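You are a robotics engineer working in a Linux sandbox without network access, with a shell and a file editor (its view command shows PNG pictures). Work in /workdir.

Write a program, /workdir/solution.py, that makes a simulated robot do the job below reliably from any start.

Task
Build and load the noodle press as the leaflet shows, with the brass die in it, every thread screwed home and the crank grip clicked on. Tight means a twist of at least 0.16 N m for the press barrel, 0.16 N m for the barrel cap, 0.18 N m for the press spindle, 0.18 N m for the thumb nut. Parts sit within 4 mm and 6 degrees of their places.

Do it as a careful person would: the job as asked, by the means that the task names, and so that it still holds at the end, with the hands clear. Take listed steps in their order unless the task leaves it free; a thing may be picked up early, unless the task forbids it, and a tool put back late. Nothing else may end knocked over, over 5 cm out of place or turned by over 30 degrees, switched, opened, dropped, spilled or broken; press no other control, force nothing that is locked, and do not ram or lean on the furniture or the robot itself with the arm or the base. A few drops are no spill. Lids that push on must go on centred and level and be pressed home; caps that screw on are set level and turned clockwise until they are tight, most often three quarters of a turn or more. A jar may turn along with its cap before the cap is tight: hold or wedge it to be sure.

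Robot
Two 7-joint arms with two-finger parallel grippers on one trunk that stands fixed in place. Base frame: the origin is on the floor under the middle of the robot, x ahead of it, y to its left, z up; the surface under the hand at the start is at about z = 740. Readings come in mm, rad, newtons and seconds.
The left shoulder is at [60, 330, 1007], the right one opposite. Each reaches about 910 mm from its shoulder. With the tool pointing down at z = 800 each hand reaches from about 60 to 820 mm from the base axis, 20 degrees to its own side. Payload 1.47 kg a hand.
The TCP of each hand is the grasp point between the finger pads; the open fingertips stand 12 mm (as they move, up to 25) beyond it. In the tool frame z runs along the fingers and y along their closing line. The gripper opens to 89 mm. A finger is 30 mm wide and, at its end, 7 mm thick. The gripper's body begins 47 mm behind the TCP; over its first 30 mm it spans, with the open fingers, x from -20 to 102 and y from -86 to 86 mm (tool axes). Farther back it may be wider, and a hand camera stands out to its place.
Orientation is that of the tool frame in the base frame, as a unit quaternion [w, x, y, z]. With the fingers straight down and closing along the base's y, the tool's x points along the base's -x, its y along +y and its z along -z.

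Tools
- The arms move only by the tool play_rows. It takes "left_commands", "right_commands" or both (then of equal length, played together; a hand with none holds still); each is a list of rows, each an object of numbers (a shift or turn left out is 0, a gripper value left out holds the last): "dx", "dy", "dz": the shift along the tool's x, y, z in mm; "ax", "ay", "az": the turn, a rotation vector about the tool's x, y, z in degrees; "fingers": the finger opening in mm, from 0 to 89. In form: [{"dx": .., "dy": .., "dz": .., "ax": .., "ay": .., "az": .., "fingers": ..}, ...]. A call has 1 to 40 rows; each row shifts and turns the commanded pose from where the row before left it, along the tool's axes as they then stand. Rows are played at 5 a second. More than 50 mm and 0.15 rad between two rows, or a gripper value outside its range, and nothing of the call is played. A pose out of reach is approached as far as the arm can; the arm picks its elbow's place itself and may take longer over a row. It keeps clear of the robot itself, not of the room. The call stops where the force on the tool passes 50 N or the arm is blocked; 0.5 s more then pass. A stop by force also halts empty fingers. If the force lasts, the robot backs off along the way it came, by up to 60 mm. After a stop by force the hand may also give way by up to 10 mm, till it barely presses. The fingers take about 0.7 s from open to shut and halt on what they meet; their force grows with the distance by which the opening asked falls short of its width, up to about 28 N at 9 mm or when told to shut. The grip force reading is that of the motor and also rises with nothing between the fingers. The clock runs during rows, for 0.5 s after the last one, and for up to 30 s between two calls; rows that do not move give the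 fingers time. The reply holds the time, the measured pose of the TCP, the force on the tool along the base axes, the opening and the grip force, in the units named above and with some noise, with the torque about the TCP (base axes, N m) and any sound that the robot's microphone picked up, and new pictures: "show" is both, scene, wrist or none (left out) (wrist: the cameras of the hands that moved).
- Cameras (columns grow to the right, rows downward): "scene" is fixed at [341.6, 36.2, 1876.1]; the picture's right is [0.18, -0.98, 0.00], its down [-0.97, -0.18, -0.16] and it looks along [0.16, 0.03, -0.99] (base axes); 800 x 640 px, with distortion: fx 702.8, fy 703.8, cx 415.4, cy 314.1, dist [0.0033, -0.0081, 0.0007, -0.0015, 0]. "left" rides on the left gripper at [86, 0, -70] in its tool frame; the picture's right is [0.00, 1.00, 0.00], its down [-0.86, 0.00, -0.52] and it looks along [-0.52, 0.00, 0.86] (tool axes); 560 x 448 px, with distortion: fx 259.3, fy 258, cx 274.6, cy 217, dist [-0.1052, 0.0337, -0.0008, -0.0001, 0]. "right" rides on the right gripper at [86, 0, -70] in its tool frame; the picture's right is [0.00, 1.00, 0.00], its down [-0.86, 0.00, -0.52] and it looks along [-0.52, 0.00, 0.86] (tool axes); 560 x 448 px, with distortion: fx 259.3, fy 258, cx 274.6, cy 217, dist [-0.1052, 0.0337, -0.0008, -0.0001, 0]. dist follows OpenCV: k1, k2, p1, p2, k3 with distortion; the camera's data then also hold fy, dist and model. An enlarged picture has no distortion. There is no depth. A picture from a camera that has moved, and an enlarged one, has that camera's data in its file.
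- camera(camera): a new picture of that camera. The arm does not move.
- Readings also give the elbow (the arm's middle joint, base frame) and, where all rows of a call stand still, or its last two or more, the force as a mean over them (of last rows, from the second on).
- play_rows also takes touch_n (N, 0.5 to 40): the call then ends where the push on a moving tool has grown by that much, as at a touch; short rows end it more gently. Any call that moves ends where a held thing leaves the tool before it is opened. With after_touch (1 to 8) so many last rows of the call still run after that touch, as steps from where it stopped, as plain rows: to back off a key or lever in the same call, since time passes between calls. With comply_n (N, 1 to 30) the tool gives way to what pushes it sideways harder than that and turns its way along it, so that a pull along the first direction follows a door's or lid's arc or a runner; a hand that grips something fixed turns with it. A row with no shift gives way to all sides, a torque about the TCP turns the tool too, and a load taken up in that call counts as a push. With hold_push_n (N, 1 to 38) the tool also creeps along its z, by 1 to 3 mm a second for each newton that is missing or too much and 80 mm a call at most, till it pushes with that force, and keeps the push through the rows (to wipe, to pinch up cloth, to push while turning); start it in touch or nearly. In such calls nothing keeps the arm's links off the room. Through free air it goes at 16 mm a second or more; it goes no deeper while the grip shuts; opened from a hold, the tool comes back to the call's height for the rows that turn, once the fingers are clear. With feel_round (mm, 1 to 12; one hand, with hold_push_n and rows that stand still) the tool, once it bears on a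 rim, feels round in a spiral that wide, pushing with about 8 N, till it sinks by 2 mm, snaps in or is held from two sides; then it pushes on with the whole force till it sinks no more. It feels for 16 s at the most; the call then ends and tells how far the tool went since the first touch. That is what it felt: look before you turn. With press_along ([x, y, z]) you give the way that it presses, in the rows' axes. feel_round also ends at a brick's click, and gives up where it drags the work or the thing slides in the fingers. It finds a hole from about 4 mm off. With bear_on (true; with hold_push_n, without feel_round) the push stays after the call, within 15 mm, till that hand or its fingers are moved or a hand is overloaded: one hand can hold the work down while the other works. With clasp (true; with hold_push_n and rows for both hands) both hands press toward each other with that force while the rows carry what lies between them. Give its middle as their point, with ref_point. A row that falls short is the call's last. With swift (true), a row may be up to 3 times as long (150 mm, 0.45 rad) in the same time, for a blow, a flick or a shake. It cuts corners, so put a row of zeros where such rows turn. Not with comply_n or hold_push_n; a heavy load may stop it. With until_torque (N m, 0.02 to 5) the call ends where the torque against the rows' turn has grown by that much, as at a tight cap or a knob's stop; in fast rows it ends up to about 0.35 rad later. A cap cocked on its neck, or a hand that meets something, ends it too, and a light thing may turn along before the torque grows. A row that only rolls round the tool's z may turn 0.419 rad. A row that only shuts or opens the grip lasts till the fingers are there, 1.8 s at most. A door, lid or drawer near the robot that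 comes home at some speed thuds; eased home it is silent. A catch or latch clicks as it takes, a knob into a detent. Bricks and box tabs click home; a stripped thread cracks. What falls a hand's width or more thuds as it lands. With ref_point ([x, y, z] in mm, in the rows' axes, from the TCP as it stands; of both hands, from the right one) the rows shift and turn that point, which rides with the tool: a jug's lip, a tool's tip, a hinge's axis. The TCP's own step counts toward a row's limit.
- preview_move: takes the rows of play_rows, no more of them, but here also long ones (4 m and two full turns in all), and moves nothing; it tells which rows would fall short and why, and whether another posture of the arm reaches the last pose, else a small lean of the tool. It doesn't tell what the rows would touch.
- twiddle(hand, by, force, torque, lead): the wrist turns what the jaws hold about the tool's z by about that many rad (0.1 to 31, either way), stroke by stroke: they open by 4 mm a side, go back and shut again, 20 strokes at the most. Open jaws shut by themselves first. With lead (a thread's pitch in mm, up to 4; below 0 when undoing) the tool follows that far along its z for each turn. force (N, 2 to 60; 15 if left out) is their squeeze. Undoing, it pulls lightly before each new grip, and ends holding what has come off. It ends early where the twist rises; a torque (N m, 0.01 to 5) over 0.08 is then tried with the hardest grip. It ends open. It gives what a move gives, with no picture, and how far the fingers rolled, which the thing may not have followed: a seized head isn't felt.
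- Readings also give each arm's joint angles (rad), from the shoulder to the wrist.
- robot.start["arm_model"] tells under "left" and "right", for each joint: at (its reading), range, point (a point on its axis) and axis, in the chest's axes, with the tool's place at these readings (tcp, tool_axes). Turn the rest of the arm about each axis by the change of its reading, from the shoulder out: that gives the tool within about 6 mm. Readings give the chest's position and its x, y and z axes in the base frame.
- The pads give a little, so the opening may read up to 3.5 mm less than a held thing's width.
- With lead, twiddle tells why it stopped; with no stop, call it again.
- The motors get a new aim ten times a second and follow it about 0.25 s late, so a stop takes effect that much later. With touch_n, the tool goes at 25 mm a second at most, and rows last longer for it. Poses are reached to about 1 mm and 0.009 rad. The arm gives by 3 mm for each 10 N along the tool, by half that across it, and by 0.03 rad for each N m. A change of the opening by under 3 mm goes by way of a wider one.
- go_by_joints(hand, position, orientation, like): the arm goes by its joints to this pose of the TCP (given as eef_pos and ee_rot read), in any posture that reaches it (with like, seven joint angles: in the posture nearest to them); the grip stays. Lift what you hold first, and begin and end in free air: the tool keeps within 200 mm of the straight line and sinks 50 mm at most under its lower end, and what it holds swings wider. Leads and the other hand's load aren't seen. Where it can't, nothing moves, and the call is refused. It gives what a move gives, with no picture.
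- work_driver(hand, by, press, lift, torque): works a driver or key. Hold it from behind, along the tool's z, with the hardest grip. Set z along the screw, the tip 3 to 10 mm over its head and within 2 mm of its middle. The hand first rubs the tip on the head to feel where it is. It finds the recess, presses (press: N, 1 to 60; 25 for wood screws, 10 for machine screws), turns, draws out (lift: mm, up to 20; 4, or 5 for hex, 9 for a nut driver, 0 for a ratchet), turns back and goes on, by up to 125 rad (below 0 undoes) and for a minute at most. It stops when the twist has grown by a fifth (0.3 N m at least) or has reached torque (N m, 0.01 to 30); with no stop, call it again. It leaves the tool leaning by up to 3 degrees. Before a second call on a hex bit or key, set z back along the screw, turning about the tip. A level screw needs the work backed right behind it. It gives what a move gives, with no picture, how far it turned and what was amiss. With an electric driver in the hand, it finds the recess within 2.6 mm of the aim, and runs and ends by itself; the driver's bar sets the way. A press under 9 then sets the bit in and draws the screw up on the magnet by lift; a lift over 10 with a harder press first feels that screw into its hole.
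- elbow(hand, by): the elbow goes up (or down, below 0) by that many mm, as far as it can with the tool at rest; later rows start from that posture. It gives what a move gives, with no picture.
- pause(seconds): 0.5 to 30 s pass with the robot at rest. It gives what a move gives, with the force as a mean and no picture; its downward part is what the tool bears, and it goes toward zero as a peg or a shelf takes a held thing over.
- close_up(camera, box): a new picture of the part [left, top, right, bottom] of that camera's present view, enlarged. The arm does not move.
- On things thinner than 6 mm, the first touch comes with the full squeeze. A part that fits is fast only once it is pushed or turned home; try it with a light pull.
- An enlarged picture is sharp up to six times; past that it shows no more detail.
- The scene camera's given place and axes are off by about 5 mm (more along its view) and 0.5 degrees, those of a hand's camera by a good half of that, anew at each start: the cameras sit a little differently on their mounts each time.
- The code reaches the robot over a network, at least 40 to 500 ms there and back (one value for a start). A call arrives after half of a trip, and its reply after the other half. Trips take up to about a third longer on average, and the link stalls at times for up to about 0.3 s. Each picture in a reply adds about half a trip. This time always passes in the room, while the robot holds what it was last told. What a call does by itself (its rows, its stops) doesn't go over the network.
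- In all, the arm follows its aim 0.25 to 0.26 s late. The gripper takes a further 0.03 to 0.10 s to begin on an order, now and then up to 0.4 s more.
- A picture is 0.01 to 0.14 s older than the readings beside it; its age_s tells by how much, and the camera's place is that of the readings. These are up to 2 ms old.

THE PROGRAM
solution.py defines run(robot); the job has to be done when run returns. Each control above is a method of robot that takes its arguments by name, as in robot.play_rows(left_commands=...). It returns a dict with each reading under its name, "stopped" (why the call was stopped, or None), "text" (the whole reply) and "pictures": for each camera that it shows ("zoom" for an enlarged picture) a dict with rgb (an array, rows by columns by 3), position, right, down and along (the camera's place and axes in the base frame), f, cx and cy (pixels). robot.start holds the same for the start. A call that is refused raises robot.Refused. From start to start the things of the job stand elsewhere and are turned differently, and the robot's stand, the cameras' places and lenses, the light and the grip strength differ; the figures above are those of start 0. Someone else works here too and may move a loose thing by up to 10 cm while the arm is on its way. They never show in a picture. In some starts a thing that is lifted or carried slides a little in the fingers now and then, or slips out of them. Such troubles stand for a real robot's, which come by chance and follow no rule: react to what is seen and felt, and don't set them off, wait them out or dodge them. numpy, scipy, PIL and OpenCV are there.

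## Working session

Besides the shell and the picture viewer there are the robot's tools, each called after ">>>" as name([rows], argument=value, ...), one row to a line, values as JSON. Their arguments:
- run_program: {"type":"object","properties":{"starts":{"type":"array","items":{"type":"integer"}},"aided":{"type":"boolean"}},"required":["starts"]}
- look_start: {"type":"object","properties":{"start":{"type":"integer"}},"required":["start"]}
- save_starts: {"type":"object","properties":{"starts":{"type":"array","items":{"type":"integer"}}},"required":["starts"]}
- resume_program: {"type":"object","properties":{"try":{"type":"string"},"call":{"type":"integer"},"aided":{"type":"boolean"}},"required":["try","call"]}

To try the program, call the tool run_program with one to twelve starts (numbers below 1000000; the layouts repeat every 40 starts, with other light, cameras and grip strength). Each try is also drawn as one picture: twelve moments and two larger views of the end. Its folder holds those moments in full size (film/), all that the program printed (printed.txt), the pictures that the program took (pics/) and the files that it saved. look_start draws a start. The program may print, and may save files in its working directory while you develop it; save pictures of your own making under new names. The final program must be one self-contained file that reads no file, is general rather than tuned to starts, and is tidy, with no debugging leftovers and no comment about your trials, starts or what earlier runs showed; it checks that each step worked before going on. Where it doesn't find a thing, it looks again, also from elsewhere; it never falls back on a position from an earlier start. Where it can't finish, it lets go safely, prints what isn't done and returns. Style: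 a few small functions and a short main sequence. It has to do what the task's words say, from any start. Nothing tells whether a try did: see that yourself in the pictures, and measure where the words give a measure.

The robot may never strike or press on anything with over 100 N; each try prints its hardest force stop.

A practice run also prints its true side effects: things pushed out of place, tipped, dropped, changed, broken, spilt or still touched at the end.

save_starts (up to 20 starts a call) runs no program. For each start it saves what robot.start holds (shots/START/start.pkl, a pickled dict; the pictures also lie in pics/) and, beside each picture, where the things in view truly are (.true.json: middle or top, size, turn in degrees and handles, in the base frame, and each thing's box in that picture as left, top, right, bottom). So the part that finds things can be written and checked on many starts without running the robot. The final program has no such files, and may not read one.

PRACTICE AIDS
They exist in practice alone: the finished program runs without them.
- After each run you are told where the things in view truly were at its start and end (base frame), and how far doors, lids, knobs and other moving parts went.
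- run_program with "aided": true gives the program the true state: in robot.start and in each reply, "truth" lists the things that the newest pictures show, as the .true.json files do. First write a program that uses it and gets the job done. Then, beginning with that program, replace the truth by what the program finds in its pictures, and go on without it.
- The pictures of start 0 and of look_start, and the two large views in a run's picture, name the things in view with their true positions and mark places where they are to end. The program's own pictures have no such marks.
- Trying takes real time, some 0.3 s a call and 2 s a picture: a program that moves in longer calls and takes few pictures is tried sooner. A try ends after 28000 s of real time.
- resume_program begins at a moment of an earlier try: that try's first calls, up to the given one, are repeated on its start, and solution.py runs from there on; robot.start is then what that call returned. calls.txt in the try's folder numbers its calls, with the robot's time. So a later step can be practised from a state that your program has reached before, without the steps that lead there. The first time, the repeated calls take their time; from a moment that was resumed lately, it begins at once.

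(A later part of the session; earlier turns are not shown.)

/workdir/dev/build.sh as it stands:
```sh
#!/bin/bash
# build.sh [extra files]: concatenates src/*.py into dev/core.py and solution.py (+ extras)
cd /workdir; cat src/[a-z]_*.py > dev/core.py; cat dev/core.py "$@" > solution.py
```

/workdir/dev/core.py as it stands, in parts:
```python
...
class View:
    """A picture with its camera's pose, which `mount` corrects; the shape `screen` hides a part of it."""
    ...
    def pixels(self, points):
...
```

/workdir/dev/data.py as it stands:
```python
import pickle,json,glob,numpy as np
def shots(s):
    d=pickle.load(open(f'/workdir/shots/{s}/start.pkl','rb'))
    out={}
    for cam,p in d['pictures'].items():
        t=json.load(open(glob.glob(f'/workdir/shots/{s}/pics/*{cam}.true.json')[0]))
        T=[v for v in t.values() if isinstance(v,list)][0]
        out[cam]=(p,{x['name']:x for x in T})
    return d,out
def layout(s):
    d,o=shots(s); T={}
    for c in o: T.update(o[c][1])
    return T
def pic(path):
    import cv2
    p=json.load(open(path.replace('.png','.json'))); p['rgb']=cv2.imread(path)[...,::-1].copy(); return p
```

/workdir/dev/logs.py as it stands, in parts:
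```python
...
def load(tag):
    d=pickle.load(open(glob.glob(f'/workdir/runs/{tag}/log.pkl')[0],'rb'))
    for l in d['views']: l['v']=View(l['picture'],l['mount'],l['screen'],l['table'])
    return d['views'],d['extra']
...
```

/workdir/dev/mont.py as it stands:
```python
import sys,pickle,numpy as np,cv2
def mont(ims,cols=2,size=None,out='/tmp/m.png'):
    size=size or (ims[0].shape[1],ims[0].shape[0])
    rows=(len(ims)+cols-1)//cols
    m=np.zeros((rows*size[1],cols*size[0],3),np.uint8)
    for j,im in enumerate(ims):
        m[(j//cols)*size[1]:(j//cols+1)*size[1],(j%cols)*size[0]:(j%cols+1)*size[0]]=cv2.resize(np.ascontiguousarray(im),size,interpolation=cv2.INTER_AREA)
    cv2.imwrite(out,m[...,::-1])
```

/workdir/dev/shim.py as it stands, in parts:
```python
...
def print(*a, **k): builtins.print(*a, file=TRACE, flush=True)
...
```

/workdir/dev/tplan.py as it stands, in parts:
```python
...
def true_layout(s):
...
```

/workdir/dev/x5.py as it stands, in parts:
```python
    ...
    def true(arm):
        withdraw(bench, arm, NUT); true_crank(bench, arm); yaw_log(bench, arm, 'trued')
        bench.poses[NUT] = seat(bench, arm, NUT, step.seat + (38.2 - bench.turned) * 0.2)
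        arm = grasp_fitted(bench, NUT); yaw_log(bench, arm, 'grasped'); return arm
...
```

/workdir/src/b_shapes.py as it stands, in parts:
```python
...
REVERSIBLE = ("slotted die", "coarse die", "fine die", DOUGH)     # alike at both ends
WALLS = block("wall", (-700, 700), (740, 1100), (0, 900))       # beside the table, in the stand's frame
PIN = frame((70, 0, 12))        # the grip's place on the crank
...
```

```bash
cd /workdir; cat dev/smoke.py dev/tplan.py dev/shim.py dev/x2.py
```

```text
"""control-flow smoke test of core.py on an ideal kinematic robot: smoke.py START [p_trouble]"""
import sys, random, core
from core import *
import tplan
S = int(sys.argv[1]); P = float(sys.argv[2]) if len(sys.argv) > 2 else 0; random.seed(S)
start, _ = tplan.shots(S); LAY = tplan.bench_of(S); TRUE = dict(LAY.poses); WIDTH = [0]; B = []
class Mock:
    class Refused(Exception): pass
    def __init__(s):
        s.start = start; s.tool = {}; s.open = dict(left=89., right=89.); s.n = 0
        for a in ('left', 'right'):
            s.tool[a] = frame(start[a + '_eef_pos']); s.tool[a][:3, :3] = Rotation.from_quat(np.roll(start[a + '_ee_rot'], -1)).as_matrix()
    def reply(s, stopped=None, text=''):
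        r = dict(stopped=stopped, text=text, pictures={**start['pictures'], 'zoom': start['pictures']['left']}); s.n += 1
        for a, sg in (('left', 1), ('right', -1)):
            t = s.tool[a]; st = stance_of(t); j = np.zeros(7); j[6] = np.radians(sg * wrap(st[3] - heading(st[:2] - (60, 330 * sg))))
            r |= {a + '_eef_pos': t[:3, 3].tolist(), a + '_ee_rot': np.roll(Rotation.from_matrix(t[:3, :3]).as_quat(), 1), a + '_opening': s.open[a],
                  a + '_elbow': [100, 330 * sg, 1280], a + '_joint angles': j, a + '_grasp_force': 0.}
        return r
    def play_rows(s, **k):
        import json; json.dumps(k)
        a = 'left' if 'left_commands' in k else 'right'; rows = k[a + '_commands']; assert 1 <= len(rows) <= 40
        for r in rows:
            m = np.array([r.get(x, 0) for x in ('dx', 'dy', 'dz', 'ax', 'ay', 'az')], float)
            assert length(m[:3]) <= 50 and length(m[3:]) <= 8.59, m
            s.tool[a] = s.tool[a] @ twist(m)
            if 'fingers' in r: assert 0 <= r['fingers'] <= 89; s.open[a] = r['fingers'] or WIDTH[0]
        return s.reply('touch' if k.get('touch_n') in (2.5, 10) else None, 'heard: snap' * (random.random() < .5 and k.get('touch_n') == 10))
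    def go_by_joints(s, hand, position, orientation, like):
        s.tool[hand] = frame(position); s.tool[hand][:3, :3] = Rotation.from_quat(np.roll(orientation, -1)).as_matrix(); return s.reply()
    def twiddle(s, hand, by, force, torque, lead):
        import json; json.dumps([by, force, torque, lead])
        st = STEPS[B[0].busy]; left = max(2 * np.pi * (st.rest - st.seat) / st.lead - 2 - B[0].turned, 0); r = min(by, 18.3, left)
        s.open[hand] = st.width + 14; x = stance_of(s.tool[hand]); x[3] = heading(x[:2] - (60, 330 if hand == 'left' else -330)) + random.uniform(-170, 170); s.tool[hand] = tools(x)
        return s.reply('the twist at the wrist rose to the torque asked for' if r == left else None, f'fingers rolled: {abs(r)}\n')
    def camera(s, **k): return s.reply()
    close_up = elbow = camera
def survey(b, wanted):
    if not b.poses: b.poses.update(TRUE); b.tall = LAY.tall; B.append(b)
    next(b.overviews())
def calibrate(b, arm): arm.stand = TRUE['stand']
def measure(bench, arm, shape, pose, spans, pivot=None):
    if random.random() < P: return None
    return pose @ frame(yaw=-5) if spans[5] == 30 else pose
def grasp(arm, hold, g=core.grasp): WIDTH[0] = hold.width; g(arm, hold)
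def snug(arm, step, g=core.snug): WIDTH[0] = step.width; g(arm, step)
def push(*a, g=core.push): WIDTH[0] = 0; return g(*a)
def let_go(bench, arm, g=core.let_go):
    n = arm.load.name; g(bench, arm); TRUE[n] = bench.poses[n]
def fit(bench, name, g=core.fit): g(bench, name); print(name.split()[-1], end=' ', flush=True)
def find(b, name, guesses): return guesses[0] if guesses and length((guesses[0] - TRUE[name])[:2, 3]) < 30 else TRUE[name]
Bench.survey, Bench.calibrate, Bench.update, Bench.find = survey, calibrate, lambda *a: 0, find
View.colours, View.table_colour = lambda *a: np.full((5, 3), 100.), lambda s: np.array([60., 120, 80])
core.measure, core.grasp, core.snug, core.push, core.let_go, core.fit = measure, grasp, snug, push, let_go, fit
import traceback
def tinit(self, text, g=Trouble.__init__):
    g(self, text)
    if 'free way' in text or 'reach' in text: print('\n@@', [f.name for f in traceback.extract_stack()[-7:-1]], [a.stance.round().tolist() for a in B[0].arms], [round(a.strain(a.stance[None]), 3) for a in B[0].arms], [B[0].relief().clear(a.body(a.stance[None], a.opening)) for a in B[0].arms])
Trouble.__init__ = tinit
m = Mock(); core.run(m); print(S, 'calls', m.n)
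"""offline planning test on the true layouts"""
import sys,time,pickle,re
from core import *
from data import *
np.set_printoptions(precision=0,suppress=True,linewidth=200)
class R: pass
def true_layout(s):
    L=layout(s); P={}
    extra=EXTRA.get(s,{})
    for n,t in L.items():
        c=t['centre']
        if n=='press crank': P[n]=frame((c[0],c[1],740),t['yaw'])@frame((-34,0,0))
        elif n=='dough saucer': P['saucer']=frame((c[0],c[1],740)); P['stand']=frame((c[0]+25,c[1]+230,760))
        elif n=='spindle rack': pass
        else: P[n]=frame((c[0],c[1],t['foot_top_z'][0]))
    if 'stand' not in P: P['stand']=frame((*extra,760)); P['saucer']=frame((extra[0]-25,extra[1]-230,740))
    a,b=P['press spindle'][:3,3],P['crank grip'][:3,3]
    P['rack']=frame((a[0],a[1],740),heading(a-b))@frame((-44.6,0,0))
    return P
EXTRA={7:(515,0)}
def bench_of(s):
    d,o=shots(s); r=R(); r.start=d; b=Bench(r)
    if s==17:
        pl=Plan(View(o['scene'][0])); q=max(pl.search(SHAPES['stand'],rests('stand')),key=first)[1]; EXTRA[17]=(515 if q[0,3]<540 else 565,round(q[1,3]/50)*50)
    b.poses=true_layout(s)
    for c in o: b.tall&=Plan(View(o[c][0])).blocked(b.shape(b.poses))
    for a in b.arms: a.stance=a.parking.copy(); a.stand=b.poses['stand']
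    return b
def do(b,n,spot,out):
    ch=choose(b,n,spot)
    if not ch: return False
    _,pick,hold=ch; arm=pick.arm
    w1=route(arm,b.relief(),pick.hover,hold.width+SLACK)
    del b.poses[n]; rel=b.relief(); place=place_approach(b,arm,rel,hold,spot)
    w2=route(arm,rel,place.hover,hold.width,hold.points(),pick.hover)
    b.poses[n]=tidied(n,tools(place.stance)@hold.pose) if spot is not None else seat(b,arm,n,STEPS[n].seat)
    w3=route(arm,b.relief(),arm.parking,hold.width+SLACK,start=place.hover); b.racked.discard(n)
    out.append(f"{n.split()[-1][:4]} {arm.side[0]}{pick.stance[4]+.01:.0f}/{pick.cost:.0f}+{place.cost:.0f}"+('' if w1 else ' NOWAY1')+('' if w2 else ' NOWAY2')+('' if w3 else ' NOWAY3')+('' if spot is None else f' ->{spot[:2]} w{hold.width}'))
    if spot is None and STEPS[n].lead and not any(best_approach(a,b.relief(n),holds(n)[0],alike(n,seat(b,a,n,STEPS[n].rest))) for a in b.arms): out.append('**NOSCREW**')
    return True
def room(b,n,out,margin=0):
    for o in in_the_way(b,n,margin):
        if not any(do(b,o,sp,out) for sp in spare_spots(b,o)): out.append(f'**cannot stage {o}**')
if __name__=='__main__':
  for s in eval(sys.argv[1]):
    b=bench_of(s); t0=time.time(); out=[]
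    for n,st in STEPS.items():
        if n=='press barrel':
            for m in list(STEPS)[5:]: room(b,m,out,12*(b.poses[m][0,3]>b.poses['stand'][0,3] and m not in IN_RACK))
        room(b,n,out)
        if not do(b,n,None,out):
            rel=b.relief(n); pk=[a.side[0] for a in b.arms if any(best_approach(a,rel,h,alike(n,b.poses[n])) for h in holds(n))]
            pl=[a.side[0] for a in b.arms if any(place_approach(b,a,rel,h) for h in holds(n))]
            out.append(f"**{n} FAIL at {b.poses[n][:2,3]} pick{pk} place{pl}**")
        b.poses[n]=seat(b,b.arms[0],n,st.seat); b.fitted.append(n); b.racked.discard(n)
    print(s,b.poses['stand'][:2,3],round(time.time()-t0),'|'.join(out),flush=True)
# ================================================================ DEV SHIM
import pickle, time, traceback, builtins, random
np.set_printoptions(precision=1, suppress=True, linewidth=200)
TRACE = open('trace.txt', 'w')
def print(*a, **k): builtins.print(*a, file=TRACE, flush=True)
LIMIT = [2700]; COUNT = {}; LASTJ = {}; import os; print(os.getcwd())
LOG = []; JOINTS = []; TRUTH = {}; NOW = [0.0]; EVENTS = []; ARMS = []; ROBOT = []; T0 = time.time()
class Proxy:
    def __init__(self, robot):
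        self._r = robot; self.start = robot.start; self.Refused = robot.Refused; self.n = 0
        self._truth(robot.start)
    def _truth(self, r):
        for t in r.get('truth', []) or []:
            TRUTH[t['name']] = t
    def __getattr__(self, name):
        f = getattr(self._r, name)
        def call(**k):
            if time.time() - T0 > LIMIT[0] and not (name == 'camera' and k.get('camera') == 'scene'): raise RuntimeError('dev time limit')
            r = f(**k); self.n += 1
            self._truth(r); NOW[0] = r.get('time', NOW[0])
            COUNT[name] = COUNT.get(name, 0) + 1
            if name not in ('camera', 'close_up'):
                extra = [l for l in r['text'].split('\n') if l and (not l.startswith(('left', 'right', 'time', 'chest', 'truth', 'stops so far')) or 'reach' in l)]
                for sd in ('left', 'right'):
                    if sd + '_joint angles' in r: JOINTS.append(list(r[sd + '_joint angles']) + [r[sd + '_elbow'][1]]); LASTJ[sd] = np.array(r[sd + '_joint angles'])
                if extra and name != 'elbow':
                    side = 'left' if 'left_commands' in k or k.get('hand') == 'left' else 'right'
                    txt = ' | '.join(e[:150] for e in extra).replace('the force on the tool changed by as much as was asked', 'TOUCH').replace('; the commanded pose is now the measured one', '')
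                    print(f'   [{self.n} t{NOW[0]:.0f}]', name[:7], *[f'{a}={b}' for a, b in k.items() if a in ('touch_n', 'feel_round', 'by', 'hold_push_n')], r[side + '_eef_pos'], 'F', r[side + '_ft_force'], r[side + '_opening'], txt)
            return r
        return call
_View_init = View.__init__
def _init(self, picture, *a, **k):
    _View_init(self, picture, *a, **k); self.index = len(LOG)
    LOG.append(dict(view=self, t=NOW[0], truth=dict(TRUTH), arms=[(a.side, a.tool.copy(), a.opening, a.load and (a.load.name, a.load.pose.copy())) for a in ARMS], by=[f.name for f in traceback.extract_stack()[-8:-1]],
                    poses={k: v.copy() for k, v in BENCH[0].poses.items()} if BENCH else {}))
View.__init__ = _init
BENCH = []
_Arm_init = Arm.__init__
def _ainit(self, *a):
    _Arm_init(self, *a); ARMS.append(self)
Arm.__init__ = _ainit
def dump(extra=None):
    out = []
    for l in LOG:
        v = l['view']
        out.append({**{k: x for k, x in l.items() if k != 'view'}, 'picture': v.picture, 'mount': np.linalg.inv(v.given) @ v.pose,
                    'screen': v.screen, 'table': v.table})
    pickle.dump(dict(views=out, extra=extra), open('log.pkl', 'wb'))
def tstr(name):
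    t = TRUTH.get(name)
    return t and f"T{[int(x) for x in t['centre']]} yaw{t['yaw']:.0f} tilt{t['tilt']} z{[int(x) for x in t['foot_top_z']]}"
def name_of(shape): return next((n for n in SHAPES if SHAPES[n] is shape), DOUGH if shape[0][0] == 'shade' else CRANK)
START = int(os.getcwd().split('start')[-1])
_refine = refine
def refine(views, shape, pose, spans, pivot=None):
    q, found = _refine(views, shape, pose, spans, pivot)
    by = [f.name for f in traceback.extract_stack()[:-1]]
    if 'calibrate' not in by and 'locate' not in by:
        name = name_of(shape)
        LOG[-1].update(name=name, shape=shape, pose=pose, spans=spans, pivot=pivot, found=found, q=q)
        pv = frame(pose[:3, 3]) if pivot is None else pivot
        ch = np.array(list(row(pv, found @ np.linalg.inv(pose) @ pv).values()))[np.flatnonzero(spans)]
        print(f' see#{len(LOG)-1} t{NOW[0]:.0f} {by[-2]} {name} q{q:.2f} mid{apply(found, middle(SHAPES[name]))} yaw{heading(found[:3, 0]):.0f} change{ch}', tstr(name))
    return q, found
_locate = locate
def locate(views, name, starts):
    t = time.time(); q, found = _locate(views, name, starts); shape = SHAPES[name]
    LOG[-1].update(locate=(name, [v.index for v in views], starts[0], q, found))
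    print(f' locate#{len(LOG)-1} t{NOW[0]:.0f} {name} q{q:.2f} from{apply(starts[0], middle(shape)).round()} mid{apply(found, middle(shape))} slant{slant(found):.0f} ({time.time()-t:.0f}s)', tstr(name))
    return q, found
def traced(f):
    def g(*a, **k):
        arm = next((x for x in a if isinstance(x, Arm)), None)
        print(f'{f.__name__} t{NOW[0]:.0f} r{time.time() - T0:.0f} #{ROBOT[0].n}', *[x for x in a if isinstance(x, str)], *((arm.side, arm.stance.round()) if arm else ()))
        r = f(*a, **k)
        if f.__name__ == 'insert': print('  inserted', r, apply(arm.tool, arm.load.pose[:3, 3]), 'aim', a[1][:3, 3], 'J', LASTJ[arm.side])
        if f.__name__ == 'take': print('  took', r.side, r.stance.round(), r.opening, 'J', LASTJ[r.side])
        return r
    return g
for _n in ('take', 'insert', 'screw', 'push_bowl', 'recover', 'click', 'set_down', 'look_for', 'true_crank', 'snug', 'push'):
    if _n in globals(): globals()[_n] = traced(globals()[_n])
_Trouble_init = Trouble.__init__
def _tinit(self, text):
    _Trouble_init(self, text); EVENTS.append(f't{NOW[0]:.0f} {text}'); print('!!', text)
Trouble.__init__ = _tinit
_calibrate = Bench.calibrate
def _cal(self, arm):
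    _calibrate(self, arm); t = TRUTH.get('dough saucer')
    print('calibrated', arm.side, arm.stand[:3, 3], 'saucer says', t and np.add(t['centre'][:2], (25, 230)), 'offset', self.offset)
Bench.calibrate = _cal
ENDZ = {"slotted die": 762, "coarse die": 762, "catch bowl": 783, "fine die": 852, "press barrel": 898, "rice dough": 888, "press piston": 932, "barrel cap": 952.5, "press spindle": 1001, "press crank": 1047, "thumb nut": 1048, "crank grip": 1061}
def verdict(bench):
    bad = []
    for n, z in ENDZ.items():
        t = TRUTH.get(n)
        if not t or n not in STEPS: continue
        want = apply(bench.poses['stand'], (0, STEPS[n].aside + {CRANK: -34, GRIP: -70}.get(n, 0), 0)); want[2] = z
        e = np.array(t['centre']) - want
        if length(e) > 3.5 or 4 < t['tilt'] < 176: bad.append(f"{n.split()[-1]}{e.round().astype(int)}t{t['tilt']}")
    return ('BAD ' + ' '.join(bad[:3]) + f' ({len(bad)})' if bad else 'GOOD') + f" crank yaw {TRUTH.get(CRANK, {}).get('yaw')}"
_Bench_init = Bench.__init__
def _binit(self, robot):
    _Bench_init(self, robot); BENCH.append(self)
Bench.__init__ = _binit
_run = run
def drive(robot, main=None):
    robot = Proxy(robot); ROBOT.append(robot); end = 'ran'
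    try: main(Bench(robot)) if main else _run(robot)
    except Exception as e:
        print(traceback.format_exc()); end = repr(e)[:80]
    bench = BENCH[0]
    robot.camera(camera='scene')
    print('JOINTS', np.min(JOINTS, 0), np.max(JOINTS, 0), COUNT)
    line = f"{end} t{NOW[0]:.0f} r{time.time() - T0:.0f} events {len(EVENTS)} " + (verdict(bench) if 'stand' in bench.poses else '')
    print('END', line); builtins.print(line)
    dump(bench.poses)
def run(robot): LIMIT[0] = 3600; drive(robot)
```

```bash
cd /workdir; cat dev/data.py; ls runs/041_start22 runs/041_start22/film; cat runs/041_start22/printed.txt; for s in 20 21 22 23 24 25 26 27 28 29; do python - <<E
import json,glob
for f in sorted(glob.glob('shots/$s/pics/000_scene.true.json')):
    d=json.load(open(f))
    d=d if isinstance(d,list) else d.get('things',d)
    print($s,[(t['name'].split()[-1][:5],[int(x) for x in t['centre'][:2]]) for t in d])
E
done
```

```text
import pickle,json,glob,numpy as np
def shots(s):
    d=pickle.load(open(f'/workdir/shots/{s}/start.pkl','rb'))
    out={}
    for cam,p in d['pictures'].items():
        t=json.load(open(glob.glob(f'/workdir/shots/{s}/pics/*{cam}.true.json')[0]))
        T=[v for v in t.values() if isinstance(v,list)][0]
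        out[cam]=(p,{x['name']:x for x in T})
    return d,out
def layout(s):
    d,o=shots(s); T={}
    for c in o: T.update(o[c][1])
    return T
def pic(path):
    import cv2
    p=json.load(open(path.replace('.png','.json'))); p['rgb']=cv2.imread(path)[...,::-1].copy(); return p
runs/041_start22:
calls.txt
film
film.png
pics
printed.txt
solution.py

runs/041_start22/film:
00_0s.png
01_9s.png
02_18s.png
03_18s.png
04_44s.png
05_49s.png
06_63s.png
07_68s.png
08_74s.png
09_82s.png
10_87s.png
11_87s.png
Trying again, because the left arm has no free way.
Trying again, because the left arm has no free way.
Trying again, because the left arm has no free way.
Trying again, because the left arm has no free way.
Trying again, because the left arm has no free way.
Stopped, because the left arm has no free way. Not done: slotted die, coarse die, catch bowl, fine die, press barrel, rice dough, press piston, barrel cap, press spindle, press crank, thumb nut, crank grip.
The hands are not clear, because the left arm has no free way.
20 [('bowl', [464, 6]), ('die', [803, -1]), ('die', [572, 342]), ('die', [656, 153]), ('dough', [735, -99]), ('pisto', [672, -565]), ('crank', [750, -389]), ('barre', [894, -126]), ('cap', [881, -280]), ('spind', [752, -209]), ('nut', [678, -293]), ('grip', [753, -294]), ('sauce', [590, -330])]
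21 [('bowl', [561, 97]), ('die', [787, 46]), ('die', [596, 304]), ('die', [685, 163]), ('dough', [684, -18]), ('pisto', [837, -304]), ('crank', [866, -158]), ('barre', [753, 260]), ('cap', [556, -439]), ('spind', [681, -109]), ('nut', [675, -351]), ('grip', [728, -179]), ('sauce', [540, -330])]
22 [('bowl', [554, 66]), ('die', [783, -227]), ('die', [668, -77]), ('die', [693, 176]), ('dough', [341, -213]), ('pisto', [663, -515]), ('crank', [742, -391]), ('barre', [394, 211]), ('cap', [617, -401]), ('spind', [665, -164]), ('nut', [473, -588]), ('grip', [634, -243]), ('sauce', [490, -380]), ('rack', [649, -206])]
23 [('bowl', [594, 277]), ('die', [697, 418]), ('die', [344, 295]), ('die', [522, 475]), ('dough', [577, -299]), ('pisto', [377, -86]), ('crank', [719, -237]), ('barre', [731, 249]), ('cap', [375, -315]), ('spind', [667, 106]), ('nut', [604, -125]), ('grip', [702, 29]), ('sauce', [490, -180]), ('rack', [686, 65])]
24 [('bowl', [420, 209]), ('die', [628, 127]), ('die', [533, 396]), ('die', [665, 248]), ('dough', [581, -369]), ('pisto', [272, -67]), ('crank', [805, -10]), ('barre', [697, 28]), ('cap', [721, -340]), ('spind', [679, -61]), ('nut', [698, -219]), ('grip', [661, -144]), ('sauce', [490, -230]), ('rack', [670, -105])]
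25 [('bowl', [427, 199]), ('die', [767, 172]), ('die', [603, 249]), ('die', [662, 349]), ('dough', [828, -289]), ('pisto', [417, -301]), ('crank', [636, -360]), ('barre', [671, 86]), ('cap', [777, -188]), ('spind', [685, -74]), ('nut', [664, -244]), ('grip', [689, -159]), ('baske', [493, -980])]
26 [('bowl', [462, 98]), ('die', [800, 1]), ('die', [727, 174]), ('die', [685, -105]), ('dough', [779, -386]), ('pisto', [416, -496]), ('crank', [800, -131]), ('barre', [683, 62]), ('cap', [582, -535]), ('spind', [673, -192]), ('nut', [642, -401]), ('grip', [675, -277]), ('sauce', [540, -330]), ('rack', [674, -237])]
27 [('bowl', [508, 325]), ('die', [734, 85]), ('die', [696, 260]), ('die', [637, 360]), ('dough', [565, -242]), ('pisto', [345, -112]), ('crank', [689, -269]), ('barre', [746, 353]), ('cap', [427, 89]), ('spind', [691, -18]), ('nut', [824, -76]), ('grip', [731, -93]), ('sauce', [540, -130])]
28 [('bowl', [537, 208]), ('die', [713, -53]), ('die', [338, -91]), ('die', [652, 46]), ('dough', [716, -417]), ('pisto', [855, -153]), ('crank', [705, -156]), ('barre', [759, 89]), ('cap', [450, -148]), ('spind', [680, -250]), ('nut', [542, -509]), ('grip', [703, -332]), ('sauce', [540, -380])]
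29 [('bowl', [489, 80]), ('die', [729, -253]), ('die', [386, 232]), ('die', [571, 220]), ('dough', [366, -212]), ('pisto', [574, -506]), ('crank', [680, -21]), ('barre', [720, 88]), ('cap', [667, -478]), ('spind', [630, -156]), ('nut', [578, -384]), ('grip', [632, -241]), ('sauce', [490, -380]), ('rack', [631, -201])]
```

View /workdir/shots/22/pics/000_scene.png

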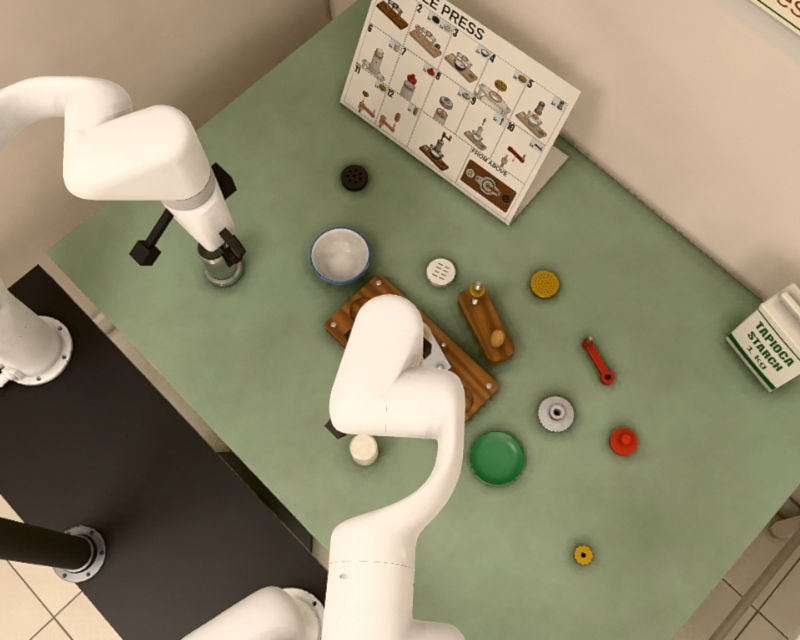

